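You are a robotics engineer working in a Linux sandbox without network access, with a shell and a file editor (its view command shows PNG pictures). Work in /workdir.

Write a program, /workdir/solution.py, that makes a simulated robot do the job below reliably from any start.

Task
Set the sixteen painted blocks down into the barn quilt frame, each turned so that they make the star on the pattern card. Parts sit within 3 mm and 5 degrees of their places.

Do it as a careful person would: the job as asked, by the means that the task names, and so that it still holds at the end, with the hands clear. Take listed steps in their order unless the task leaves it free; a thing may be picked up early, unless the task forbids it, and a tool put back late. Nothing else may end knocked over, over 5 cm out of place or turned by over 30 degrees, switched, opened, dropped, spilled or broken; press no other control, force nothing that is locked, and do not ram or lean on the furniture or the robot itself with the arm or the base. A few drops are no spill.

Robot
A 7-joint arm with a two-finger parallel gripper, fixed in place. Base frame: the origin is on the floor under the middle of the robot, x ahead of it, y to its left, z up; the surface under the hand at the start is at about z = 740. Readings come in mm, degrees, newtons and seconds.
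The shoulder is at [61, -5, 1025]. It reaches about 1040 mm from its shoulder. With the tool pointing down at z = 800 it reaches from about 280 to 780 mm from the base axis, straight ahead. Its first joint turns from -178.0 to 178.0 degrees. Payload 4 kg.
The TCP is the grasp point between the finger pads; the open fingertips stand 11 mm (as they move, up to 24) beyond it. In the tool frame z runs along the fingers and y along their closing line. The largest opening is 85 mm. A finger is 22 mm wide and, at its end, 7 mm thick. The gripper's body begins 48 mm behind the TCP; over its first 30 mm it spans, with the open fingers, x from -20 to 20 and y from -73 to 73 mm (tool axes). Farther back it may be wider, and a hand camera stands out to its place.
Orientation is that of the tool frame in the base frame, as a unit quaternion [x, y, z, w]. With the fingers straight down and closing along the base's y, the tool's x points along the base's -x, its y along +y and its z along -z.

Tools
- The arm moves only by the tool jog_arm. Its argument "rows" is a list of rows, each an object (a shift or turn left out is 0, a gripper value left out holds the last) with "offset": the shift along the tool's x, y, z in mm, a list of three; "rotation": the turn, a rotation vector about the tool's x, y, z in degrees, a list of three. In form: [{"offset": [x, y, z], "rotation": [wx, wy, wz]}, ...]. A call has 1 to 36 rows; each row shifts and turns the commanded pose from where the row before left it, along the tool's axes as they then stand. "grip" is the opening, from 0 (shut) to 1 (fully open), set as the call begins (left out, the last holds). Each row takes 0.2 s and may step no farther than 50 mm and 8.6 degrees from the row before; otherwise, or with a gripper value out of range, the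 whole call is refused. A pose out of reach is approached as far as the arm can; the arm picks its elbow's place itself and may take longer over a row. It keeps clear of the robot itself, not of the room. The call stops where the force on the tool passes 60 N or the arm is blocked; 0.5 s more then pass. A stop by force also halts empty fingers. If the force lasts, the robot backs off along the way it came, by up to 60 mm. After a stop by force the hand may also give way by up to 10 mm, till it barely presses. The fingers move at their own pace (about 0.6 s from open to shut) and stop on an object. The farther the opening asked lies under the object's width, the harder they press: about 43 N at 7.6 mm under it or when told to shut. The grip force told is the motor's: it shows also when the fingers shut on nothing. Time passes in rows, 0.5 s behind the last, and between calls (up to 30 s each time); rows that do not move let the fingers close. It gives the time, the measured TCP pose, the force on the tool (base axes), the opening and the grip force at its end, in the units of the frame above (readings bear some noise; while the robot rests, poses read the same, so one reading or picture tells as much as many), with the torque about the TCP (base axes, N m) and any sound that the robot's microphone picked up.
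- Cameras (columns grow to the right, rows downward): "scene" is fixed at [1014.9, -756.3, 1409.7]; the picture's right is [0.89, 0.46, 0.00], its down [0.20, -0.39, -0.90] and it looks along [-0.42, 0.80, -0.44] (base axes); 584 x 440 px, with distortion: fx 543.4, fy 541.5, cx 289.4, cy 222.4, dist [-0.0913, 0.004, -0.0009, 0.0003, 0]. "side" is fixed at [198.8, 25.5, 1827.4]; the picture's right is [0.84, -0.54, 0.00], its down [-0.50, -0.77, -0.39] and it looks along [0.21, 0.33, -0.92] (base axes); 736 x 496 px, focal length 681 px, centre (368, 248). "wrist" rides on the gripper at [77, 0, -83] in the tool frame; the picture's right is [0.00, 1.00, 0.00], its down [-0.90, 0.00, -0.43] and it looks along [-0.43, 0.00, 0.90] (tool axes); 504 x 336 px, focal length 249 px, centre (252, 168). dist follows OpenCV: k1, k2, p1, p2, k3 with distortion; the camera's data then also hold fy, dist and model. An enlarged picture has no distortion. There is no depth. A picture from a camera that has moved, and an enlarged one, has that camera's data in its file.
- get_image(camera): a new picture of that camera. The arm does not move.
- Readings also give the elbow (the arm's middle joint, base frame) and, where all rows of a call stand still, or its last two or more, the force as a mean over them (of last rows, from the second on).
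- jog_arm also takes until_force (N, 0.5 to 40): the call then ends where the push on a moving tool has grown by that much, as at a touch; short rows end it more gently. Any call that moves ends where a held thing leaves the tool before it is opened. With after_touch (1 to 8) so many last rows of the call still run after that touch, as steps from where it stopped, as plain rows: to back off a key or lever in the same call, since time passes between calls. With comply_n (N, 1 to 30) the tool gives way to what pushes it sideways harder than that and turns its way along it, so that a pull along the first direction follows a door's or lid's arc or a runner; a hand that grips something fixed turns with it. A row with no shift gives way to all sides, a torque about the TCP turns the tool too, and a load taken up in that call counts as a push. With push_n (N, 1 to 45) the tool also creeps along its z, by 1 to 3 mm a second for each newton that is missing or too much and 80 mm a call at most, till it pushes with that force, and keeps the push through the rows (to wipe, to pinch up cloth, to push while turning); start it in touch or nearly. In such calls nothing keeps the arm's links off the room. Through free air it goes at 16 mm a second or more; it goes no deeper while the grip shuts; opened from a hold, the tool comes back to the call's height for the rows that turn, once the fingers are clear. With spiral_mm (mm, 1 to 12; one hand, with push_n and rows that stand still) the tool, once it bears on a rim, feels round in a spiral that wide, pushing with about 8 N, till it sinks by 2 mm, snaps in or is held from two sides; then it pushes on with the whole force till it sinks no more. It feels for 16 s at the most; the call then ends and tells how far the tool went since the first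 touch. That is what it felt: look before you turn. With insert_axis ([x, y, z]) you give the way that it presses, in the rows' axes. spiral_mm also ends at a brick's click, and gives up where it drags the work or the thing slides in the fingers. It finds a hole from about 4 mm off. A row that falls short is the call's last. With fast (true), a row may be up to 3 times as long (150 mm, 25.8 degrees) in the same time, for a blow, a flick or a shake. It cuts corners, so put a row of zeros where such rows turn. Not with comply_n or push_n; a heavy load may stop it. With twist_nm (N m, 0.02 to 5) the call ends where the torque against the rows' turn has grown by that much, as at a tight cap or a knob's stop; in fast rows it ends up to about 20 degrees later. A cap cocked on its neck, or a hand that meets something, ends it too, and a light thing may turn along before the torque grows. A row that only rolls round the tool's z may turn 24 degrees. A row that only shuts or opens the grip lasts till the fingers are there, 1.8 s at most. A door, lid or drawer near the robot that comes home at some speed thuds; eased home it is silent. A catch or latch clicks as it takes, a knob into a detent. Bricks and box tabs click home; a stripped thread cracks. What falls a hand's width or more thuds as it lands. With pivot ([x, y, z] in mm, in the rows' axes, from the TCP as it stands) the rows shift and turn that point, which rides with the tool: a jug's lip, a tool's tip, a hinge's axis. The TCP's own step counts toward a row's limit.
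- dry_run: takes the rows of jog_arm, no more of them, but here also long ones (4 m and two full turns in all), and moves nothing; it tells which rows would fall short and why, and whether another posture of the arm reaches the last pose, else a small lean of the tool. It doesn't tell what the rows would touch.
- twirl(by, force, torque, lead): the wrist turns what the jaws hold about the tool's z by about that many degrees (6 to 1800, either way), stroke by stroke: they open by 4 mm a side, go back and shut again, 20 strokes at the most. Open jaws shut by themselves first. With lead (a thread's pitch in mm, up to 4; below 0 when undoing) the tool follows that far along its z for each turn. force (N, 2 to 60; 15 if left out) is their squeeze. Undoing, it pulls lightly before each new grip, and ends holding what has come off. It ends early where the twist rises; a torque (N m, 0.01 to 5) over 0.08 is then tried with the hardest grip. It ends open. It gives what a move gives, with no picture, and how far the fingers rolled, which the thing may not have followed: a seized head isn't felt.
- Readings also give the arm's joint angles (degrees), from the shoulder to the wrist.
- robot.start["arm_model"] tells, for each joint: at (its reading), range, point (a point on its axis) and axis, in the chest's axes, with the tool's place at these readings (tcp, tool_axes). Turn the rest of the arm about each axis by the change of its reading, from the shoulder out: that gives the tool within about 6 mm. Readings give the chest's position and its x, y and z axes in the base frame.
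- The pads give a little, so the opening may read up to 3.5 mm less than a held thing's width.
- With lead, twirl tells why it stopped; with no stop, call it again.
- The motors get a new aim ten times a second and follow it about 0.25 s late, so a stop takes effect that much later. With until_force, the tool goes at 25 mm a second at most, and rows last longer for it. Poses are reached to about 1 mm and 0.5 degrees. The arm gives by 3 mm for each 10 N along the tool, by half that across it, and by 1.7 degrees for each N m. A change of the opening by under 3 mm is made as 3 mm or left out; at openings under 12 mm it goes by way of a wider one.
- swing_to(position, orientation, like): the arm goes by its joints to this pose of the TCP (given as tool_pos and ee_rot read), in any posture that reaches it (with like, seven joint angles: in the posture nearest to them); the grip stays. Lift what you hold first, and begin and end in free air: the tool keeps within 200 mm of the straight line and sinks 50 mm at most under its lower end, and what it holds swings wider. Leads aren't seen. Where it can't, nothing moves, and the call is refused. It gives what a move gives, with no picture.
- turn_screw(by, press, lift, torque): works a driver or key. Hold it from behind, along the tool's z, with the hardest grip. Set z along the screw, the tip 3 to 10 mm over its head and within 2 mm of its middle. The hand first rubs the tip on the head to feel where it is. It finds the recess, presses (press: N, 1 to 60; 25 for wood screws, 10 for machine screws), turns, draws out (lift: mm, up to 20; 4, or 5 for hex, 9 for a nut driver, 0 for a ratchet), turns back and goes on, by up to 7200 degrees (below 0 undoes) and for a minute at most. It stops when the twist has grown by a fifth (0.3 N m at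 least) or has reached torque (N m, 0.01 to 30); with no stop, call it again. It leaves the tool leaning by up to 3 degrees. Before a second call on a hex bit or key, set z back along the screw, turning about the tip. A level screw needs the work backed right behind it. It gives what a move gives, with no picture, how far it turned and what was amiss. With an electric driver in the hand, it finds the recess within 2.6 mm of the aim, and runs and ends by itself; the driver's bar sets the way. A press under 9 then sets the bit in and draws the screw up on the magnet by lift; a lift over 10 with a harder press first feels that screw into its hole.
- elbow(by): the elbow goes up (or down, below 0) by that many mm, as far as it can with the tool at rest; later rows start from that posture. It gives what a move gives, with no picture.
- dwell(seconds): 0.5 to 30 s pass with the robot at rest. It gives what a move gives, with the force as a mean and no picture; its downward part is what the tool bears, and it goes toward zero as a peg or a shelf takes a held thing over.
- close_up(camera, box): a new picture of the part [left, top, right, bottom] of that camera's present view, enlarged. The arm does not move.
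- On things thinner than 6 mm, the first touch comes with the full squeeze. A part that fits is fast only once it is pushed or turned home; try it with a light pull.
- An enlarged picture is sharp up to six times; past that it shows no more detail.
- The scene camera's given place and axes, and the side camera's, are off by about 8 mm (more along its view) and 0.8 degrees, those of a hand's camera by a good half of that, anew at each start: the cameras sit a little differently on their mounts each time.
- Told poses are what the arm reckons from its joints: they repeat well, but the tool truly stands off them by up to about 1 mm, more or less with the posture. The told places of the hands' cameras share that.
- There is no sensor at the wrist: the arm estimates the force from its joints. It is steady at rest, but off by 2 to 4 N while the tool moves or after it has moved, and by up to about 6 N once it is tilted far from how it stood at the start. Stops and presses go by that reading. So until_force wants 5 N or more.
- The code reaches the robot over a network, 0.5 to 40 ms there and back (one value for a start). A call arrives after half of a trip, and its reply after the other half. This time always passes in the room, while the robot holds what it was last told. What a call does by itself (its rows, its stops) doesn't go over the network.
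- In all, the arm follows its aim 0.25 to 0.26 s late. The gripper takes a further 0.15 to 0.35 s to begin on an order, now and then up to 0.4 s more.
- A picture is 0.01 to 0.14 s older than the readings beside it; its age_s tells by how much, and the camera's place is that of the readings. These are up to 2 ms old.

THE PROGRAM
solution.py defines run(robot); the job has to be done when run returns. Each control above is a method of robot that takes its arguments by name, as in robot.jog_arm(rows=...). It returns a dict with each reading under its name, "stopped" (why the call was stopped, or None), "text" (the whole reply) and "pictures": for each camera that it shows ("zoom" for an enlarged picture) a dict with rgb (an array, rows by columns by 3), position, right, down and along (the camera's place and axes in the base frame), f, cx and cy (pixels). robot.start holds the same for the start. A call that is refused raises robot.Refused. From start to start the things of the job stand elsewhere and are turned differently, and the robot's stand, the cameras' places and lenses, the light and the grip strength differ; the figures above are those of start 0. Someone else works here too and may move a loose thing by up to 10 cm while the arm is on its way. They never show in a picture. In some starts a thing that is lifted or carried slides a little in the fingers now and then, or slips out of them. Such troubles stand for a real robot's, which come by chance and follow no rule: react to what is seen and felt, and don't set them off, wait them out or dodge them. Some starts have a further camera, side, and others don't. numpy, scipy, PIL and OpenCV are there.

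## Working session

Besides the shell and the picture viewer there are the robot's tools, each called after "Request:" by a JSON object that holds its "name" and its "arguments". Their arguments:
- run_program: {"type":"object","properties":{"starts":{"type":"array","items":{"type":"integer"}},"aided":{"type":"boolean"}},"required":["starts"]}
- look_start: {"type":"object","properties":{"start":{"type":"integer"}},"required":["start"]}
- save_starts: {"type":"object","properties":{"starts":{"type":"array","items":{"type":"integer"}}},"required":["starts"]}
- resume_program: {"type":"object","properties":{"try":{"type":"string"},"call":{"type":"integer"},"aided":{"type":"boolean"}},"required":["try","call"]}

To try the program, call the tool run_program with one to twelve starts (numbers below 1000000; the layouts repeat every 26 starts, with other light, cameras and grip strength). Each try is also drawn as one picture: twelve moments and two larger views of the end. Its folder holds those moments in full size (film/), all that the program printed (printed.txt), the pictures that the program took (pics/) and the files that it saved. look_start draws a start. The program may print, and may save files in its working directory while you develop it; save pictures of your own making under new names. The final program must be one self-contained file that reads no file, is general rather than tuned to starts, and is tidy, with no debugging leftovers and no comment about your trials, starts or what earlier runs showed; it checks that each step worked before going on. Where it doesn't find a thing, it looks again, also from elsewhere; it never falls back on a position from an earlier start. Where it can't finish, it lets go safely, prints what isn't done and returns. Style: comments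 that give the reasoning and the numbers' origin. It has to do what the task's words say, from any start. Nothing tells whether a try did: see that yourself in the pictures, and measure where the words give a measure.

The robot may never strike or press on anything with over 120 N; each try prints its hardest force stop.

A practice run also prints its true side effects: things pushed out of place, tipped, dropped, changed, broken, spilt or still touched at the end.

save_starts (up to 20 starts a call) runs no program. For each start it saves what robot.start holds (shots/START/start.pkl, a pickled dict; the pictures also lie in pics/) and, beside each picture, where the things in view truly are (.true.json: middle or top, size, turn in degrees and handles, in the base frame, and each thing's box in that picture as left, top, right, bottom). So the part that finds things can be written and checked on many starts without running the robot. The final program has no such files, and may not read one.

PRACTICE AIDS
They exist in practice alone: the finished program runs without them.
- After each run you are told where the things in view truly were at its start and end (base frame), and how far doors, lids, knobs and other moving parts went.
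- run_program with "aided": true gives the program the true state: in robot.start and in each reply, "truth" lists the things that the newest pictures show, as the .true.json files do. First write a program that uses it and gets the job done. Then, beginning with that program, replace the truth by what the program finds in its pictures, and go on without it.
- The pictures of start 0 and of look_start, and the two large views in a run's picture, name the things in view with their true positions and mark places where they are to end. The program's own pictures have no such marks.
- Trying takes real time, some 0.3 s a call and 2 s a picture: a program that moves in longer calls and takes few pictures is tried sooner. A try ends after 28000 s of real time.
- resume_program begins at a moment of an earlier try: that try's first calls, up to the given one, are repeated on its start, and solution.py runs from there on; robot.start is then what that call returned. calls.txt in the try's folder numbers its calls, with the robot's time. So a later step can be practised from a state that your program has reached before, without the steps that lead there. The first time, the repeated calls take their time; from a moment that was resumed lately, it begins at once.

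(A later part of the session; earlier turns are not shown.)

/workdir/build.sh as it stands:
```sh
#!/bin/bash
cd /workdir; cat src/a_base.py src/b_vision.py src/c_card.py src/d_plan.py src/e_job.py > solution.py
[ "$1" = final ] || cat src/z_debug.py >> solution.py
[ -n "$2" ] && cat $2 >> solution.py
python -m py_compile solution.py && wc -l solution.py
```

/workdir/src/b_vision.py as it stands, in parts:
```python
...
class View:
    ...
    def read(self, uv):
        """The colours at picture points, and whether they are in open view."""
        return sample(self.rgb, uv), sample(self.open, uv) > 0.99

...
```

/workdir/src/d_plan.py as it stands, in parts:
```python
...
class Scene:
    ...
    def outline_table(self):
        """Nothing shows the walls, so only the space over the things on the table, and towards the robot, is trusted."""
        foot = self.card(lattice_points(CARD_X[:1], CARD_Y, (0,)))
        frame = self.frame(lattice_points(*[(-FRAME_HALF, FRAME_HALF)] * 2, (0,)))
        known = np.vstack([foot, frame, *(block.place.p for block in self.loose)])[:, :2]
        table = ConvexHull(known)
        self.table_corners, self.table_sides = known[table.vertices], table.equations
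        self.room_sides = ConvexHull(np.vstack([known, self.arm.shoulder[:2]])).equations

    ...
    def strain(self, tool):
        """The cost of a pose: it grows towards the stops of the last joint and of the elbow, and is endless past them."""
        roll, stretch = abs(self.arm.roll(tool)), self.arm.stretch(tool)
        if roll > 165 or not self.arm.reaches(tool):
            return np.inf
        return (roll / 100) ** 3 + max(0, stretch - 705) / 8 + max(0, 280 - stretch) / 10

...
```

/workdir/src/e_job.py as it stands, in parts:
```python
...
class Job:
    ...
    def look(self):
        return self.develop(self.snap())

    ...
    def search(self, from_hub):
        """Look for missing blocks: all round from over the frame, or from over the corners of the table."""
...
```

```bash
cd /workdir && cat src/e_job.py
```

```text
# ----------------------------------------------------------------------------------------------------------- the job

SQUEEZE = 34.0      # well under a block's width: the full force, and the jaws visibly close if the block gets away
RELEASE = 50.0      # frees a seated block and keeps the fingers off its neighbours
# Where a pocket is tried, one after the other: towards the camera's side of the hand, and across. The chamfers guide a
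# block in from about 1 mm off. Blur trims a held block's outline, so that it seems 0.5 mm too far from that side.
PROBES = np.array([(0, 0, 0), (-0.7, 0, 0), (1, 0, 0), (0, 1.2, 0), (0, -1.2, 0), (-1.5, 0, 0)]) - (0.5, 0, 0)


class GiveUp(Exception):
    pass


class Job:
    def __init__(self, robot):
        self.robot = robot
        self.arm = Arm(robot)
        self.scene = Scene(self.arm)
        self.mount = MOUNT
        self.gains = np.ones(3)     # take the colour cast out of the wrist pictures
        self.held = None            # the block in the fingers, in the tool's axes
        self.doubts = []            # points where a block that isn't accounted for may lie

    # ---- the first look round

    def snap(self):
        return self.robot.get_image(camera="wrist")["pictures"]["wrist"], self.arm.tool, self.arm.opening

    def develop(self, shot):
        picture, tool, opening = shot
        return View(picture, self.gains).attach(tool, self.mount, opening)

    def look(self):
        return self.develop(self.snap())

    def aloft(self, p, radii, z, roll=0.0, lean=0.0):
        """A pose at height z, as nearly over p as these distances from the shoulder allow."""
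        arm = self.arm
        spot = arm.shoulder + heading(arm.azimuth(p)) * np.clip(apart(p, arm.shoulder), *radii)
        return tool_at(at_height(spot, z), arm.azimuth(p) + roll, lean)

    def hub(self, z, roll=0.0, lean=0.0):
        """High over the frame there is room to turn and lean the hand every way."""
        return self.aloft(self.scene.frame.p, (480, 620), z, roll, lean)

    def over_lattice(self, frame, roll=0.0):
        """From here the frame just fills the picture."""
        return self.aloft(frame.p, (330, 620), TABLE_Z + 210, roll)

    def panorama(self):
        """Three pictures that together take in the table and the card."""
        shots = []
        for roll in (-75, 0, 75):
            self.arm.swing(self.hub(TABLE_Z + 390, roll, 48))
            shots.append(self.snap())
        return shots

    def find_frame(self):
        """Find the frame in the first pictures, or else by looking round. Gives the views taken while calibrating."""
        arm, scene = self.arm, self.scene
        start = arm.tool
        views = [View(picture) for picture in self.robot.start["pictures"].values()]
        arm.move(self.aloft(start.p, (330, 600), TABLE_Z + 310, arm.roll(start)), opening=85)
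        for roll in (0, -70, 70, -140, 140, None):
            score, scene.frame = spot_frame(views, arm.shoulder, 900)
            if score > 0.4:
                arm.move(self.hub(TABLE_Z + 310))
                arm.swing(self.hub(TABLE_Z + 310))
                views = self.calibrate()
                if views:
                    return views
            if roll is not None:
                arm.swing(self.aloft(start.p, (380, 420), TABLE_Z + 390, roll, 25))
                views = [self.look()]
        raise GiveUp("the frame was not found")

    def calibrate(self):
        """See the lattice from far and near and from all sides: that tells the camera's errors from the frame's place."""
        arm, scene = self.arm, self.scene
        shots = self.panorama()
        score, frame = spot_frame(map(self.develop, shots), scene.frame.p, 300)
        if score < 0.4:
            return None
        for roll in (135, 45, -45, -135):
            arm.swing(self.over_lattice(frame, roll))
            shots.append(self.snap())
        views = [self.develop(shot) for shot in shots]
        fits = [fit_frame(view, frame, (15, 15, 6, 1, 1, 3), (12, 6, 3, 2)) for view in views]
        sightings = [(view, fit.matches) for view, fit in zip(views, fits) if fit.share > 0.4]
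        if len(sightings) < 5:
            return None
        mount, frame, scatter = fit_mount(sightings, self.mount, frame)
        if scatter > 0.7:       # pixels; views that agree leave half of that
            return None
        self.mount, scene.frame = mount, frame
        rgb, seen = self.develop(shots[-1]).colours(frame(LATTICE[0] + 6 * LATTICE[2]))
        white = np.median(rgb[seen], 0)
        self.gains = self.gains * (1, 1, 0.91) * white[1] / white       # the lattice is a warm white
        return [self.develop(shot) for shot in shots]

    def find_card(self, views):
        """Read the pattern, if need be from further pictures aimed at what shows of it."""
        scene = self.scene
        for roll, lean in ((0, 54), (-40, 54), (40, 54), (-100, 48), (100, 48), (0, 60), (None, None)):
            reading = next(filter(None, map(read_card, views)), None)
            if reading:
                break
            if roll is None:
                raise GiveUp("the pattern card could not be read")
            view, triangles = max(((view, printed_triangles(view)) for view in views), key=lambda v: len(v[1]))
            if len(triangles) >= 6:
                middle = (np.median([corners.mean(0) for _, corners in triangles], 0) - view.centre) / view.focal
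                roll = roll / 4 + wrap(bearing(view.camera.R @ (*middle, 1)) - self.arm.azimuth(scene.frame.p))
            self.arm.swing(self.hub(TABLE_Z + 390, np.clip(roll, -100, 100), lean))
            views = [self.look()]
        scene.card, printed = reading
        # The top of the picture goes to the frame's side that is next to the card.
        scene.frame = Place.level(scene.frame.p, scene.card.yaw + wrap(scene.frame.yaw - scene.card.yaw, 90))
        for cell in CELLS:
            paint, place = min(printed, key=lambda block: apart(block.place.p, cell_centre(cell)))
            scene.pattern[cell] = Block(paint, place.shifted(SEAT_H * UP))

    # ---- keeping track of the frame and the blocks

    def track_frame(self, view, hiding=(), rough=None):
        """The frame as this picture shows it, or None. Its level part is kept as the frame's place."""
        scene = self.scene
        fit = fit_frame(view, rough or scene.frame, (3, 3, 1, 0.2, 0.2, 1), (6, 3, 2),
                        [scene.pattern[cell] for cell in scene.seated], [b.place for b in scene.loose] + list(hiding))
        if fit.share < 0.5:
            return None
        scene.frame = Place.level(at_height(fit.place.p, scene.frame.p[2]), fit.place.yaw)
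        return fit.place

    def follow_frame(self, roll=0.0):
        """Look at the whole frame, which may have been moved. Gives the view and what track_frame makes of it."""
        old = self.scene.frame
        self.travel(self.over_lattice(old, roll), None if self.held else 85)
        view = self.look()
        score, rough = spot_frame([view], old.p, 300, empty=False)
        rough = Place.level(at_height(rough.p, old.p[2]), old.yaw + wrap(rough.yaw - old.yaw, 90))
        return view, (score > 0.4 and self.track_frame(view, rough=rough)) or self.track_frame(view)

    def sits(self, view, frame, cell):
        """Whether a close picture shows the cell's block down in its pocket, and turned as the pattern has it.

        A seated block's corners are seen within about 2 mm of their places; one that hangs on the rim has two 6 mm up.
        """
        paint, place = self.scene.pattern[cell].paint, frame * self.scene.pattern[cell].place
        others = self.scene.neighbours(place)
        if np.linalg.norm(place.p - view.camera.p) > 350 or face_score(view, place, paint, others) < 0.8:
            return False
        fit = fit_block(view, place, paint, (0.5, 0.5, 4, 6, 6, 1), (4, 2, 1.5), others, lowest=frame.p[2] + 2)
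        top = lattice_points((-FLAT, FLAT), (-FLAT, FLAT), BLOCK_HALF[2:])
        return fit.share > 0.4 and np.linalg.norm(fit.place(top) - place(top), axis=1).max() < 3

    def note_blocks(self, view, centre, radius):
        """Note the blocks round a point that sit in their pockets or lie face up on the table, and give them."""
        scene, found = self.scene, []
        board = lattice_points(np.linspace(CARD_X[0] + 30, CARD_X[1], 12), np.linspace(*CARD_Y, 12), (0,))
        view.fill(view.open, scene.card(board), 0.0)        # its foot is left open, as a block may show against it
        cells = [cell for cell in scene.open_cells() if apart(scene.target(cell).p, centre) < radius
                 and face_score(view, scene.target(cell), scene.pattern[cell].paint) > 0.4]
        frame = cells and self.track_frame(view, [scene.target(cell) for cell in cells])
        for cell in cells:
            if frame and self.sits(view, frame, cell):
                scene.seated.add(cell)
                found.append(Block(scene.pattern[cell].paint, scene.target(cell)))
        lying = []
        for paint, rough in spot_blocks(view, level_grid(centre, radius, TABLE_Z + 2 * BLOCK_HALF[2], SPOT_STEP)):
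            if scene.over_frame(rough.p, 15) or any(apart(block.place.p, rough.p) < 30 for block in lying):
                continue
            others = [place for place in scene.neighbours(rough) if apart(place.p, rough.p) > 40]
            fit = fit_block(view, rough, paint, (6, 6, 0.1, 0.1, 0.1, 8), (5, 3, 1.5), others)
            if fit.share > 0.45 and face_score(view, fit.place, paint, others) > 0.7:
                lying.append(Block(paint, fit.place))
        found += lying
        scene.loose = lying + [old for old in scene.loose
                               if all(np.linalg.norm(old.place.p - new.place.p) > 20 for new in found)]
        return found

    def refit(self, view, block):
        """A block at any tilt, measured anew from about its known place; None if the picture doesn't bear it out."""
        scene = self.scene
        lowest = scene.frame.p[2] + 2 if scene.over_frame(block.place.p) else -np.inf
        fit = fit_block(view, block.place, block.paint, (2, 2, 2, 3, 3, 3), (5, 3, 1.5),
                        scene.neighbours(block.place), lowest=lowest)
        return Block(block.paint, fit.place) if fit.share > 0.35 else None

    def note_tumbled(self, views, point):
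        """Look for one missing block, lying any way, in several views of a point."""
        scene, candidates = self.scene, []
        for paint in scene.missing():
            strays = [stray_paint(view, paint, scene.blocks()) for view in views]
            place, area = fit_tumbled(views, strays, point, 150)
            candidates.append((area, Block(paint, place)))
        area, block = max(candidates, key=lambda candidate: candidate[0])
        if area > 400:          # a block shows 1000 mm2 of paint or more, part of which other blocks may claim
            seen = list(filter(None, (self.refit(view, block) for view in views)))
            if 2 * len(seen) > len(views):
                scene.loose.append(block)

    def inspect(self, point):
        """Look at a point from one side after the other, till a missing block has turned up there."""
        scene, views = self.scene, []
        known = len(scene.blocks())
        for tool in scene.lookouts(point):
            if self.travel(tool, 85):
                views.append(self.look())
                if scene.over_frame(point) and not self.track_frame(views[-1]):
                    self.follow_frame()
                self.note_blocks(views[-1], point, 170)
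                if len(scene.blocks()) > known:
                    return
        if views and scene.missing():
            self.note_tumbled(views, point)

    def note_strays(self, views):
        """Paint that no known block explains, on the table or just past its known part, is worth a closer look."""
        scene = self.scene
        grid = level_grid(scene.frame.p, 700, TABLE_Z + BLOCK_HALF[2], 5)
        for view, paint in itertools.product(views, scene.missing()):
            for spot in stray_spots(view, stray_paint(view, paint, scene.blocks()), grid):
                if beyond(scene.table_sides, spot[None])[0] < 130 and all(apart(spot, p) > 70 for p in self.doubts):
                    self.doubts.append(spot)
        self.doubts.sort(key=lambda p: beyond(scene.table_sides, p[None])[0])

    def survey(self, views):
        for view in views:
            self.note_blocks(view, self.scene.frame.p, 620)

    def search(self, from_hub):
        """Look for missing blocks: all round from over the frame, or from over the corners of the table."""
        scene = self.scene
        if from_hub:
            if self.travel(self.hub(TABLE_Z + 310), 85):
                views = [self.develop(shot) for shot in self.panorama()]
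                self.arm.swing(self.hub(TABLE_Z + 310))
                self.survey(views)
                self.note_strays(views)
            return
        for corner in scene.table_corners:
            if scene.missing() and any(self.travel(tool, 85) for tool in scene.lookouts(at_height(corner, TABLE_Z))):
                views = [self.look()]
                self.survey(views)
                self.note_strays(views)

    def check_frame(self):
        """Look the whole frame over from two sides. Blocks that aren't seen to sit get a closer look."""
        scene, confirmed = self.scene, set()
        for roll in (50, -50):
            view, frame = self.follow_frame(roll)
            confirmed |= {cell for cell in scene.seated - confirmed if frame and self.sits(view, frame, cell)}
        self.doubts += [scene.target(cell).p for cell in scene.seated - confirmed]
        scene.seated = confirmed

    # ---- handling

    def holding(self):
        """The pads give by up to 3.5 mm; a block held askew is as wide as its diagonal at most."""
        return BLOCK_WIDTH - 4 < self.arm.opening < BLOCK_WIDTH * np.sqrt(2)

    def travel(self, goal, opening=None):
        """Go to a pose round what is known. If the arm only lagged or strayed, it tries once more from there."""
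        arm, held = self.arm, self.held and self.held.place
        for _ in range(2):
            goals = self.scene.route(goal, max(arm.opening, opening or 0), held)
            if goals and arm.move(*goals, opening=opening):
                return True
            if not goals or arm.reply["stopped"]:
                break
        return False

    def pick(self, block, grasp):
        """Look again from just short of the grip, since the block may have been moved; then take it and lift it."""
        arm, scene = self.arm, self.scene
        if not self.travel(backed_off(block.place * grasp.grip), grasp.opening):
            return False
        scene.loose.remove(block)
        view = self.look()
        there = [new for new in self.note_blocks(view, block.place.p, 140) if apart(new.place.p, block.place.p) < 30]
        if not there:
            there = list(filter(None, [self.refit(view, block)]))
            scene.loose += there
        if not there:
            self.doubts.append(block.place.p)
            return False
        if there[0] not in scene.loose or there[0].paint != block.paint or max(there[0].place.gap(block.place)) > 12:
            return False
        block, grasp = there[0], scene.assess(there[0], grasp.grip, grasp.direct)
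        if not grasp:
            return False
        tool = block.place * grasp.grip
        scene.loose.remove(block)
        self.held = Block(block.paint, grasp.grip.inverse())
        if not (arm.move(backed_off(tool, 35), opening=grasp.opening) and arm.move(tool, until_force=14)):
            return False
        arm.grip(SQUEEZE)
        self.held = Block(block.paint, arm.tool.inverse() * block.place)
        return self.holding() and arm.move(lifted(tool, block.place), step=20) and self.holding()

    def see_held(self, view):
        """Measure how the block sits in the fingers. It can have slid along the pads, and turned about their line."""
        paint, place = self.held
        starts = [view.tool * place.shifted((0, -place.p[1], slid)) for slid in (0, 6)]

        def best_fit(turning):
            return max((fit_block(view, start, paint, (4, 0.5, 5, 1, turning, 1), (12, 6, 3, 2), axes=view.tool.R)
                        for start in starts), key=lambda fit: fit.share)

        view.open, blanked = np.ones_like(view.open), view.open     # the camera sees it whole between the fingers
        straight, turned = best_fit(0.1), best_fit(6)
        view.open = blanked
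        # Gloss can hide the near side, which feigns a turn; so a turn has to explain clearly more.
        fit = turned if turned.share > straight.share + 0.1 else straight
        if fit.share < 0.28:        # less than elsewhere, as the fingers shade two of its edges
            return None
        self.held = Block(paint, view.tool.inverse() * fit.place)
        return fit.place

    def lower_into(self, seat):
        """Lower the tool to where the block is seated, or to a touch. Gives the height that is left.

        It never feels sideways while it presses, as that would drag the frame.
        """
        arm = self.arm
        brink = seat.shifted((POCKET_DEPTH + 4) * UP)
        if arm.move(brink, step=10, rest=2, until_force=14):
            arm.trim(brink)
            arm.move(seat, step=2, until_force=16)
        return arm.tool.p[2] - seat.p[2]

    def insert(self, cell):
        """Carry the held block to its pocket, set it in and look at it. False leaves it in the fingers, or lost."""
        arm, scene = self.arm, self.scene
        for probe in PROBES:
            target = scene.target(cell)
            if not (self.travel(lifted(target * self.held.place.inverse(), target)) and self.holding()):
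                return False
            view = self.look()
            block = self.see_held(view)
            grip = self.held.place.inverse()
            if not block or scene.placing_cost(target, grip) == np.inf:
                return False
            frame = self.track_frame(view, [block])
            if not frame:
                self.follow_frame()
                continue
            seat = Place.level((frame * scene.pattern[cell].place).p, scene.target(cell).yaw) * grip
            left = self.lower_into(seat.shifted(turn([0, 0, seat.yaw]) @ probe))
            if not self.holding():
                return False
            if left < 2:        # the rim would hold it 5 to 7 mm up, or 3 with one edge in
                self.let_go(RELEASE)
                self.note_blocks(self.look(), target.p, 40)
                if cell not in scene.seated:
                    self.doubts.append(target.p)
                return True
            arm.move(lifted(seat, target), step=10)
            if left > 10:       # something lies in the way
                break
        self.follow_frame()
        self.doubts.append(scene.target(cell).p)
        return False

    def park(self):
        """Set the held block on a free spot, feeling for the table, to be taken again with a better grip."""
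        arm, scene = self.arm, self.scene
        grip = self.held.place.inverse()
        place = scene.parking_place(Block(self.held.paint, arm.tool * self.held.place), grip)
        if not (place and self.travel(lifted(place * grip, place)) and self.holding()):
            return False
        if arm.move((place * grip).shifted(18 * UP), step=15):
            arm.move((place * grip).shifted(-2 * UP), step=4, until_force=10)
        if not self.holding():
            return False
        self.let_go(arm.opening + 14)
        if not any(apart(new.place.p, place.p) < 40 for new in self.note_blocks(self.look(), place.p, 70)):
            self.doubts.append(place.p)
        return True

    def let_go(self, opening):
        """Open, rise till the fingertips are over the block, and draw back to where the camera sees it."""
        arm = self.arm
        arm.grip(opening)
        self.held = None
        clear = arm.tool.shifted(16 * UP)
        arm.move(clear, backed_off(clear, 55), step=15)

    def recover(self):
        """After a failed step: set down what is still held, right where it is, and mark the spot for a look."""
        arm = self.arm
        block = arm.tool * self.held.place
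        if self.holding() and arm.reply["grip_force"] > 10:
            arm.move(arm.tool.shifted((TABLE_Z - underside(block)) * UP), step=4, until_force=10)
        self.let_go(max(arm.opening + 4, RELEASE))
        self.doubts.append(block.p)

    def handle_next(self):
        """Take one loose block a step further. False if there is none that can be gripped."""
        scene = self.scene

        def turn_of(block):
            # Those that keep failing go last, those that lie on the frame first. Else the easiest to reach go first,
            # which makes room for parking the far ones.
            failed = sum(apart(tool.p, block.place.p) < 30 for tool in scene.setbacks)
            reach = abs(apart(block.place.p, self.arm.shoulder) - 450)
            return failed // 2, not scene.over_frame(block.place.p, 25), reach

        wanted = {scene.pattern[cell].paint for cell in scene.open_cells()}
        for block in sorted(scene.loose, key=turn_of):
            grasp = block.paint in wanted and scene.best_grasp(block)
            if grasp:
                break
        else:
            return False
        if self.pick(block, grasp):
            cost, cell = scene.best_cell(self.held, self.held.place.inverse())
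            if not (grasp.direct and cost < np.inf and self.insert(cell)) and self.holding():
                self.park()
        else:
            scene.setbacks.append(block.place * grasp.grip)
        if self.held:
            self.recover()
        return True

    def work(self):
        arm, scene = self.arm, self.scene
        views = self.find_frame()
        self.find_card(views[:3])
        self.survey(views)
        scene.outline_table()
        self.note_strays(views)
        checked, searches = False, 0
        for _ in range(150):        # some 20 steps do it when nothing goes wrong
            if arm.twisted() and self.travel(self.hub(TABLE_Z + 240)):
                arm.swing(self.hub(TABLE_Z + 240))
            if self.doubts and scene.missing():
                self.inspect(self.doubts.pop(0))
                continue
            self.doubts = []
            if self.handle_next():
                checked = False
            elif not checked:
                self.check_frame()
                checked = True
            elif not scene.open_cells():
                return
            elif searches < 6:
                self.search(from_hub=searches % 2 == 0)
                searches += 1
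            else:
                raise GiveUp("blocks could not be found or reached")
        raise GiveUp("blocks would not go into their pockets")

    def stand_down(self):
        """Leave nothing in the fingers, and the hand clear of the table."""
        if self.held:
            self.recover()
        if self.scene.room_sides is not None:
            self.travel(self.over_lattice(self.scene.frame))


def run(robot):
    job = Job(robot)
    try:
        job.work()
    except (GiveUp, robot.Refused) as reason:
        places = ", ".join(f"row {row + 1} column {column + 1}" for row, column in job.scene.open_cells())
        print(f"Stopped: {reason}. Pockets not seen to hold their block: {places or 'none'}.")
    finally:
        job.stand_down()
```

```bash
cd /workdir && python - <<'E'
import re
def sub(f,a,b):
    s=open(f).read(); assert s.count(a)==1,(f,a); open(f,'w').write(s.replace(a,b))
sub('src/d_plan.py','"""Nothing shows the walls, so only the space over the things on the table, and towards the robot, is trusted."""',
 '"""Nothing shows the walls, so only the space over the things on the table and up to the robot is trusted."""')
sub('src/d_plan.py','"""The cost of a pose: it grows towards the stops of the last joint and of the elbow, and is endless past them."""',
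 '"""A pose\'s cost: it grows towards the stops of the last joint and of the elbow, and is endless past them."""')
sub('src/e_job.py','"""See the lattice from far and near and from all sides: that tells the camera\'s errors from the frame\'s place."""',
 '"""See the lattice from far, near and all sides: that tells the camera\'s errors from the frame\'s place."""')
sub('src/e_job.py',"""        A seated block's corners are seen within about 2 mm of their places; one that hangs on the rim has two 6 mm up.
""","""        A block that hangs on the rim has two corners 6 mm up. The limit is half of that: a false alarm costs only a look.
""".replace("The limit is half of that: a false alarm costs only a look.","The limit is half of that: a false alarm only costs a look."))
E
awk 'length>120 {print FILENAME": "FNR": "$0}' src/[a-e]*.py; cat src/c_card.py; sed -n 78,122p src/b_vision.py
```

```text
src/e_job.py: 149:         A block that hangs on the rim has two corners 6 mm up. The limit is half of that: a false alarm only costs a look.


# ---------------------------------------------------------------------------------------------------------- the card

def printed_triangles(view):
    """Painted triangles with paper on two sides or more. Real blocks fail that, as their painted sides show too."""
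    triangles = []
    for paint in PAINTS:
        mask = (paint_share(view.rgb, paint) * view.open > 0.5).astype(np.uint8)
        for contour in cv2.findContours(mask, cv2.RETR_EXTERNAL, cv2.CHAIN_APPROX_NONE)[0]:
            area = cv2.contourArea(contour)
            if area < 50:
                continue
            hull_area, corners = cv2.minEnclosingTriangle(contour.astype(np.float32))
            if corners is None or not np.isfinite(corners).all():
                continue
            corners = corners[:, 0].astype(float)
            middles = (corners + np.roll(corners, 1, 0)) / 2
            around, seen = view.read(middles + 0.6 * (middles - corners.mean(0)))
            within = view.read(corners.mean(0, keepdims=True))[0][0]
            paler = around[:, 1].min() > max(1.25 * within[1], 0.6 * around[:, 1].max())
            if area > 0.78 * hull_area and seen.all() and paler and np.sum(whiteness(around) > 0.62) >= 2:
                triangles.append((paint, corners))
    return triangles


def read_card(view):
    """The card's place (x up its face) and the sixteen blocks as printed, in the card's axes; None if unreadable.

    The print is life-size. Any four triangles are tried as the corner cells, until all cells get one each.
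    """
    triangles = printed_triangles(view)
    if not 16 <= len(triangles) <= 22:
        return None
    corners = np.array([c for _, c in triangles], np.float32)
    middles = corners.mean(1)
    centres = np.array([cell_centre(cell)[:2] for cell in CELLS])
    square = np.float32([(1, 1), (1, -1), (-1, -1), (-1, 1)]) * 1.55 * PITCH
    lens = np.array([[view.focal[0], 0, view.centre[0]], [0, view.focal[1], view.centre[1]], [0, 0, 1]])
    for four in itertools.combinations(middles, 4):
        quad = np.float32(sorted(four, key=lambda p: bearing(p - np.mean(four, 0))))
        flat = cv2.perspectiveTransform(corners, cv2.getPerspectiveTransform(quad, np.float32(square)))
        offset = np.abs(flat.mean(1) - centres[:, None]).max(-1)
        if not offset.min(1).max() < 0.3 * PITCH:
            continue
        own = offset.argmin(1)
        dark = np.sign(flat[own] - centres[:, None]).sum(1)     # the far corners cancel; the right angle is left
        if np.any(np.abs(dark) != 1):
            continue
        printed = np.c_[centres + dark * BLOCK_HALF[0] / 3, np.zeros(16)]       # the triangles' centroids
        _, rotvec, shift = cv2.solvePnP(printed, middles[own].astype(float), lens, None)
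        lying = view.camera * Place(cv2.Rodrigues(rotvec)[0], shift[:, 0])
        if np.abs(view.project(lying(printed)) - middles[own]).max() > 2.5:
            continue
        upright = max((Place.level((0, 0, 0), 90 * k) for k in range(4)), key=lambda q: (lying * q).R[2, 0])
        pattern = [Block(triangles[k][0], upright.inverse() * Place.level((*centre, 0), bearing(-corner) - 45))
                   for k, centre, corner in zip(own, centres, dark)]
        return lying * upright, pattern
    return None
        ahead = points[self.camera.local(points)[:, 2] > 1]
        if len(ahead):
            cv2.fillConvexPoly(image, cv2.convexHull(np.round(self.project(ahead)).astype(np.int32)), value)

    def read(self, uv):
        """The colours at picture points, and whether they are in open view."""
        return sample(self.rgb, uv), sample(self.open, uv) > 0.99

    def colours(self, points):
        return self.read(self.project(points))

    def hidden(self, points, blocks, margin=1.0):
        """Whether the line of sight to each point runs through one of these blocks."""
        result, half = np.zeros(len(points), bool), BLOCK_HALF + margin
        for block in blocks:
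            eye = block.local(self.camera.p)
            ray = block.local(points) - eye
            ray = np.where(np.abs(ray) < 1e-9, 1e-9, ray)
            t0, t1 = (-half - eye) / ray, (half - eye) / ray
            enter, leave = np.minimum(t0, t1).max(-1), np.maximum(t0, t1).min(-1)
            result |= (enter < leave) & (enter < 1) & (leave > 0)
        return result


def find_edges(view, points, along, inward, member, reach):
    """Search across a model's edges, up to `reach` pixels, for where the colours that `member` accepts end.

    Gives which points found an edge, where that is (to a fraction of a pixel), and the edge's normal in the picture.
    """
    uv = view.project(points)
    tangent = view.project(points + 0.1 * along) - uv
    tangent /= np.linalg.norm(tangent, axis=1, keepdims=True) + 1e-12
    normal = tangent[:, ::-1] * (1, -1)
    normal *= -np.sign(np.sum((view.project(points + 0.1 * inward) - uv) * normal, 1, keepdims=True))
    t = np.arange(-reach - 2, reach + 2.1, 0.5)
    line = uv[:, None] + t[:, None] * normal[:, None]
    rgb, seen = view.read(line[:, :, None] + np.arange(-1, 2)[:, None] * tangent[:, None, None])
    rgb, seen = rgb.mean(2), seen.all(2)
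    # Green weighs most, as it is the sharpest channel. The colour test looks 1.5 pixels to each side, past the blur.
    slope = np.linalg.norm((rgb[:, 2:] - rgb[:, :-2]) * (0.6, 1.0, 0.4), axis=-1)
    inside = member(rgb)
    drop = np.clip(inside[:, 1:-7] - inside[:, 7:-1], 0, 1) * (seen[:, 1:-7] & seen[:, 7:-1])
    strength = slope[:, 3:-3] * drop
    rows, k = np.arange(len(uv)), strength.argmax(1)
    good = (strength[rows, k] > 5) & (drop[rows, k] > 0.35)     # 5 grey levels a pixel is above the grain
```

```bash
cd /workdir && python - <<'E'
def sub(f,a,b):
    s=open(f).read(); assert s.count(a)==1,(f,a); open(f,'w').write(s.replace(a,b))
sub('src/e_job.py',"A block that hangs on the rim has two corners 6 mm up. The limit is half of that: a false alarm only costs a look.",
 "One that hangs on the rim has two corners 6 mm up. The limit is half of that: a false alarm only costs a look.")
E
./build.sh final; awk 'length>120' solution.py; python - <<'E'
import ast,re,collections
src=open('/workdir/solution.py').read()
t=ast.parse(src)
names=collections.Counter()
defs=[]
for n in ast.walk(t):
    if isinstance(n,ast.Name) and isinstance(n.ctx,ast.Load): names[n.id]+=1
    elif isinstance(n,ast.Attribute) and isinstance(n.ctx,ast.Load): names[n.attr]+=1
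    if isinstance(n,(ast.FunctionDef,ast.ClassDef)): defs.append(n.name)
    if isinstance(n,ast.Name) and isinstance(n.ctx,ast.Store): defs.append(n.id)
    if isinstance(n,ast.Attribute) and isinstance(n.ctx,ast.Store): defs.append(n.attr)
    if isinstance(n,(ast.Import,ast.ImportFrom)): defs+= [a.asname or a.name for a in n.names]
print('unused:',sorted({d for d in defs if not names[d]}))
# unused locals and arguments per function
for f in ast.walk(t):
    if isinstance(f,ast.FunctionDef):
        loads={n.id for n in ast.walk(f) if isinstance(n,ast.Name) and isinstance(n.ctx,ast.Load)}
        st={n.id for n in ast.walk(f) if isinstance(n,ast.Name) and isinstance(n.ctx,ast.Store)}|{a.arg for a in f.args.args}
        u=st-loads-{'_','self'}
        if u: print(f.name,u)
print([l for l in src.splitlines() if re.search(r'\bopen\(|pickle|truth|print\(|start \d|trial|tried before',l)])
E
```

```text
1498 solution.py
unused: ['_', '__call__', '__init__', '__mul__', 'run']
['        print(f"Stopped: {reason}. Pockets not seen to hold their block: {places or \'none\'}.")']
```

Request:
{"name": "run_program", "arguments": {"starts": [31207,48213,60555,71840,150021,202020]}}

```text
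start 31207: the program ran to its end; ended at 400 s after 276 calls; force stops 0; side effects: none; picture: runs/017_start31207/film.png
truly, at the start (base frame, mm): barn quilt frame middle [453.0, 333.0, 750.0], turned -45.0 degrees; quilt block middle [441.0, 59.0, 751.0], turned 53.0 degrees; quilt block middle [621.0, 225.0, 751.0], turned -21.0 degrees; quilt block middle [359.0, 155.0, 751.0], turned 75.0 degrees; quilt block middle [518.0, 26.0, 751.0], turned -49.0 degrees; quilt block middle [380.0, 737.0, 751.0], turned -61.0 degrees; quilt block middle [379.0, 546.0, 751.0], turned -105.0 degrees; quilt block middle [593.0, 134.0, 751.0], turned 116.0 degrees; quilt block middle [119.0, 543.0, 751.0], turned -60.0 degrees; quilt block middle [656.0, 19.0, 751.0], turned 92.0 degrees; quilt block middle [768.0, 73.0, 751.0], turned -11.0 degrees; quilt block middle [763.0, 179.0, 751.0], turned 102.0 degrees; quilt block middle [302.0, 478.0, 751.0], turned -15.0 degrees; quilt block middle [218.0, 573.0, 751.0], turned -61.0 degrees; quilt block middle [185.0, 478.0, 751.0], turned -112.0 degrees; quilt block middle [131.0, 400.0, 751.0], turned -109.0 degrees
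truly, at the end (base frame, mm): barn quilt frame middle [453.0, 333.0, 750.0], turned -45.0 degrees; quilt block middle [494.0, 333.0, 765.0], turned 45.0 degrees; quilt block middle [410.0, 332.0, 765.0], turned -135.0 degrees; quilt block middle [453.0, 376.0, 765.0], turned 135.0 degrees; quilt block middle [453.0, 291.0, 765.0], turned -45.0 degrees; quilt block middle [410.0, 248.0, 765.0], turned -45.0 degrees; quilt block middle [368.0, 375.0, 765.0], turned -135.0 degrees; quilt block middle [494.0, 418.0, 765.0], turned 135.0 degrees; quilt block middle [367.0, 291.0, 765.0], turned 45.0 degrees; quilt block middle [538.0, 290.0, 765.0], turned 45.0 degrees; quilt block middle [537.0, 376.0, 765.0], turned -135.0 degrees; quilt block middle [495.0, 248.0, 765.0], turned 135.0 degrees; quilt block middle [410.0, 418.0, 765.0], turned -45.0 degrees; quilt block middle [452.0, 460.0, 765.0], turned 45.0 degrees; quilt block middle [325.0, 333.0, 765.0], turned 135.0 degrees; quilt block middle [453.0, 205.0, 765.0], turned -135.0 degrees

start 48213: the program ran to its end; ended at 474 s after 318 calls; force stops 0; side effects: none; picture: runs/017_start48213/film.png
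truly, at the start (base frame, mm): barn quilt frame middle [554.0, 270.0, 750.0], turned -46.0 degrees; quilt block middle [708.0, -127.0, 751.0], turned -136.0 degrees; quilt block middle [732.0, 167.0, 751.0], turned 78.0 degrees; quilt block middle [171.0, 374.0, 751.0], turned 37.0 degrees; quilt block middle [671.0, 76.0, 751.0], turned -125.0 degrees; quilt block middle [344.0, 347.0, 751.0], turned -58.0 degrees; quilt block middle [387.0, 485.0, 751.0], turned 59.0 degrees; quilt block middle [451.0, 89.0, 751.0], turned -122.0 degrees; quilt block middle [245.0, 541.0, 751.0], turned -152.0 degrees; quilt block middle [923.0, 71.0, 751.0], turned -74.0 degrees; quilt block middle [890.0, 276.0, 751.0], turned -40.0 degrees; quilt block middle [852.0, 176.0, 751.0], turned 20.0 degrees; quilt block middle [450.0, 429.0, 751.0], turned 35.0 degrees; quilt block middle [498.0, 515.0, 751.0], turned 0.0 degrees; quilt block middle [357.0, 556.0, 751.0], turned 30.0 degrees; quilt block middle [445.0, 607.0, 751.0], turned -54.0 degrees
truly, at the end (base frame, mm): barn quilt frame middle [554.0, 270.0, 750.0], turned -46.0 degrees; quilt block middle [596.0, 269.0, 765.0], turned 44.0 degrees; quilt block middle [511.0, 270.0, 765.0], turned -136.0 degrees; quilt block middle [554.0, 312.0, 765.0], turned 134.0 degrees; quilt block middle [553.0, 227.0, 765.0], turned -46.0 degrees; quilt block middle [512.0, 355.0, 765.0], turned -46.0 degrees; quilt block middle [639.0, 226.0, 765.0], turned 44.0 degrees; quilt block middle [470.0, 313.0, 765.0], turned -136.0 degrees; quilt block middle [510.0, 186.0, 765.0], turned -46.0 degrees; quilt block middle [639.0, 311.0, 765.0], turned -136.0 degrees; quilt block middle [595.0, 185.0, 765.0], turned 134.0 degrees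; quilt block middle [598.0, 354.0, 765.0], turned 135.0 degrees; quilt block middle [468.0, 228.0, 765.0], turned 44.0 degrees; quilt block middle [681.0, 268.0, 765.0], turned -46.0 degrees; quilt block middle [555.0, 398.0, 765.0], turned 44.0 degrees; quilt block middle [427.0, 271.0, 765.0], turned 134.0 degrees

start 60555: the program ran to its end; ended at 410 s after 275 calls; force stops 0; side effects: none; picture: runs/017_start60555/film.png
truly, at the start (base frame, mm): barn quilt frame middle [502.0, 363.0, 750.0], turned -47.0 degrees; quilt block middle [766.0, 86.0, 751.0], turned 141.0 degrees; quilt block middle [801.0, 155.0, 751.0], turned -62.0 degrees; quilt block middle [182.0, 458.0, 751.0], turned -152.0 degrees; quilt block middle [561.0, 100.0, 751.0], turned 56.0 degrees; quilt block middle [236.0, 668.0, 751.0], turned -36.0 degrees; quilt block middle [340.0, 668.0, 751.0], turned 77.0 degrees; quilt block middle [618.0, 180.0, 751.0], turned -125.0 degrees; quilt block middle [344.0, 523.0, 751.0], turned -114.0 degrees; quilt block middle [394.0, 187.0, 751.0], turned 14.0 degrees; quilt block middle [790.0, 268.0, 751.0], turned -26.0 degrees; quilt block middle [684.0, 134.0, 751.0], turned -19.0 degrees; quilt block middle [414.0, 564.0, 751.0], turned 164.0 degrees; quilt block middle [253.0, 400.0, 751.0], turned 19.0 degrees; quilt block middle [169.0, 586.0, 751.0], turned 174.0 degrees; quilt block middle [446.0, 714.0, 751.0], turned 60.0 degrees
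truly, at the end (base frame, mm): barn quilt frame middle [502.0, 363.0, 750.0], turned -47.0 degrees; quilt block middle [500.0, 320.0, 765.0], turned -47.0 degrees; quilt block middle [503.0, 406.0, 765.0], turned 133.0 degrees; quilt block middle [460.0, 364.0, 765.0], turned -137.0 degrees; quilt block middle [545.0, 361.0, 765.0], turned 43.0 degrees; quilt block middle [456.0, 280.0, 765.0], turned -47.0 degrees; quilt block middle [462.0, 450.0, 765.0], turned -47.0 degrees; quilt block middle [588.0, 402.0, 765.0], turned -137.0 degrees; quilt block middle [419.0, 410.0, 765.0], turned -137.0 degrees; quilt block middle [416.0, 324.0, 765.0], turned 43.0 degrees; quilt block middle [541.0, 276.0, 765.0], turned 133.0 degrees; quilt block middle [586.0, 318.0, 765.0], turned 43.0 degrees; quilt block middle [548.0, 447.0, 765.0], turned 132.0 degrees; quilt block middle [629.0, 358.0, 765.0], turned -47.0 degrees; quilt block middle [497.0, 236.0, 765.0], turned -137.0 degrees; quilt block middle [375.0, 368.0, 765.0], turned 133.0 degrees

start 71840: the program ran to its end; ended at 452 s after 311 calls; force stops 0; side effects: none; picture: runs/017_start71840/film.png
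truly, at the start (base frame, mm): barn quilt frame middle [446.0, 447.0, 750.0], turned -38.0 degrees; quilt block middle [575.0, 208.0, 751.0], turned 165.0 degrees; quilt block middle [679.0, 240.0, 751.0], turned 72.0 degrees; quilt block middle [394.0, 216.0, 751.0], turned -109.0 degrees; quilt block middle [770.0, 165.0, 751.0], turned 137.0 degrees; quilt block middle [309.0, 312.0, 751.0], turned -41.0 degrees; quilt block middle [210.0, 555.0, 751.0], turned 72.0 degrees; quilt block middle [664.0, 361.0, 751.0], turned -2.0 degrees; quilt block middle [86.0, 596.0, 751.0], turned -20.0 degrees; quilt block middle [534.0, 107.0, 751.0], turned -156.0 degrees; quilt block middle [835.0, 397.0, 751.0], turned 1.0 degrees; quilt block middle [874.0, 296.0, 751.0], turned 111.0 degrees; quilt block middle [342.0, 677.0, 751.0], turned 56.0 degrees; quilt block middle [415.0, 744.0, 751.0], turned -6.0 degrees; quilt block middle [237.0, 358.0, 751.0], turned 175.0 degrees; quilt block middle [182.0, 678.0, 751.0], turned -165.0 degrees
truly, at the end (base frame, mm): barn quilt frame middle [446.0, 448.0, 750.0], turned -38.0 degrees; quilt block middle [442.0, 490.0, 765.0], turned 142.0 degrees; quilt block middle [488.0, 452.0, 765.0], turned 52.0 degrees; quilt block middle [404.0, 442.0, 765.0], turned -128.0 degrees; quilt block middle [452.0, 405.0, 765.0], turned -38.0 degrees; quilt block middle [413.0, 358.0, 765.0], turned -38.0 degrees; quilt block middle [366.0, 395.0, 765.0], turned 51.0 degrees; quilt block middle [394.0, 527.0, 765.0], turned -38.0 degrees; quilt block middle [536.0, 415.0, 765.0], turned 52.0 degrees; quilt block middle [478.0, 537.0, 765.0], turned 141.0 degrees; quilt block middle [525.0, 500.0, 765.0], turned -128.0 degrees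; quilt block middle [358.0, 480.0, 765.0], turned -128.0 degrees; quilt block middle [498.0, 368.0, 765.0], turned 141.0 degrees; quilt block middle [432.0, 574.0, 765.0], turned 52.0 degrees; quilt block middle [319.0, 433.0, 765.0], turned 142.0 degrees; quilt block middle [572.0, 462.0, 765.0], turned -38.0 degrees

start 150021: the program ran to its end; ended at 457 s after 308 calls; force stops 0; side effects: none; picture: runs/017_start150021/film.png
truly, at the start (base frame, mm): barn quilt frame middle [502.0, 363.0, 750.0], turned -47.0 degrees; quilt block middle [766.0, 86.0, 751.0], turned 141.0 degrees; quilt block middle [801.0, 155.0, 751.0], turned -62.0 degrees; quilt block middle [182.0, 458.0, 751.0], turned -152.0 degrees; quilt block middle [561.0, 100.0, 751.0], turned 56.0 degrees; quilt block middle [237.0, 668.0, 751.0], turned -36.0 degrees; quilt block middle [340.0, 668.0, 751.0], turned 77.0 degrees; quilt block middle [618.0, 179.0, 751.0], turned -125.0 degrees; quilt block middle [344.0, 523.0, 751.0], turned -114.0 degrees; quilt block middle [394.0, 187.0, 751.0], turned 14.0 degrees; quilt block middle [790.0, 268.0, 751.0], turned -26.0 degrees; quilt block middle [684.0, 134.0, 751.0], turned -19.0 degrees; quilt block middle [414.0, 564.0, 751.0], turned 164.0 degrees; quilt block middle [253.0, 400.0, 751.0], turned 19.0 degrees; quilt block middle [169.0, 586.0, 751.0], turned 174.0 degrees; quilt block middle [446.0, 714.0, 751.0], turned 60.0 degrees
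truly, at the end (base frame, mm): barn quilt frame middle [502.0, 363.0, 750.0], turned -47.0 degrees; quilt block middle [544.0, 361.0, 765.0], turned 43.0 degrees; quilt block middle [500.0, 321.0, 765.0], turned -47.0 degrees; quilt block middle [459.0, 365.0, 765.0], turned -137.0 degrees; quilt block middle [503.0, 406.0, 765.0], turned 133.0 degrees; quilt block middle [456.0, 279.0, 765.0], turned -48.0 degrees; quilt block middle [463.0, 449.0, 765.0], turned -48.0 degrees; quilt block middle [589.0, 402.0, 765.0], turned -137.0 degrees; quilt block middle [419.0, 410.0, 765.0], turned -137.0 degrees; quilt block middle [416.0, 323.0, 765.0], turned 43.0 degrees; quilt block middle [541.0, 276.0, 765.0], turned 133.0 degrees; quilt block middle [586.0, 318.0, 765.0], turned 43.0 degrees; quilt block middle [548.0, 446.0, 765.0], turned 133.0 degrees; quilt block middle [630.0, 358.0, 765.0], turned -47.0 degrees; quilt block middle [497.0, 236.0, 765.0], turned -137.0 degrees; quilt block middle [375.0, 368.0, 765.0], turned 132.0 degrees

start 202020: the program ran to its end; ended at 476 s after 315 calls; force stops 0; side effects: none; picture: runs/017_start202020/film.png
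truly, at the start (base frame, mm): barn quilt frame middle [502.0, 377.0, 750.0], turned -48.0 degrees; quilt block middle [569.0, 155.0, 751.0], turned 149.0 degrees; quilt block middle [716.0, 267.0, 751.0], turned 57.0 degrees; quilt block middle [262.0, 407.0, 751.0], turned -143.0 degrees; quilt block middle [470.0, 140.0, 751.0], turned -27.0 degrees; quilt block middle [237.0, 694.0, 751.0], turned -148.0 degrees; quilt block middle [298.0, 313.0, 751.0], turned 54.0 degrees; quilt block middle [652.0, 18.0, 751.0], turned -13.0 degrees; quilt block middle [382.0, 812.0, 751.0], turned 24.0 degrees; quilt block middle [807.0, 313.0, 751.0], turned -165.0 degrees; quilt block middle [597.0, 72.0, 751.0], turned -158.0 degrees; quilt block middle [844.0, 225.0, 751.0], turned -77.0 degrees; quilt block middle [157.0, 497.0, 751.0], turned -176.0 degrees; quilt block middle [276.0, 506.0, 751.0], turned -19.0 degrees; quilt block middle [175.0, 615.0, 751.0], turned 146.0 degrees; quilt block middle [332.0, 632.0, 751.0], turned 38.0 degrees
truly, at the end (base frame, mm): barn quilt frame middle [502.0, 377.0, 750.0], turned -48.0 degrees; quilt block middle [505.0, 419.0, 765.0], turned 132.0 degrees; quilt block middle [544.0, 374.0, 765.0], turned 42.0 degrees; quilt block middle [460.0, 380.0, 765.0], turned -138.0 degrees; quilt block middle [499.0, 334.0, 765.0], turned -48.0 degrees; quilt block middle [465.0, 464.0, 765.0], turned -48.0 degrees; quilt block middle [415.0, 339.0, 765.0], turned 42.0 degrees; quilt block middle [455.0, 295.0, 765.0], turned -48.0 degrees; quilt block middle [549.0, 459.0, 765.0], turned 132.0 degrees; quilt block middle [539.0, 290.0, 765.0], turned 132.0 degrees; quilt block middle [420.0, 424.0, 765.0], turned -138.0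 degrees; quilt block middle [585.0, 330.0, 765.0], turned 42.0 degrees; quilt block middle [589.0, 415.0, 765.0], turned -138.0 degrees; quilt block middle [629.0, 370.0, 765.0], turned -48.0 degrees; quilt block middle [376.0, 385.0, 765.0], turned 132.0 degrees; quilt block middle [510.0, 504.0, 765.0], turned 42.0 degrees
```

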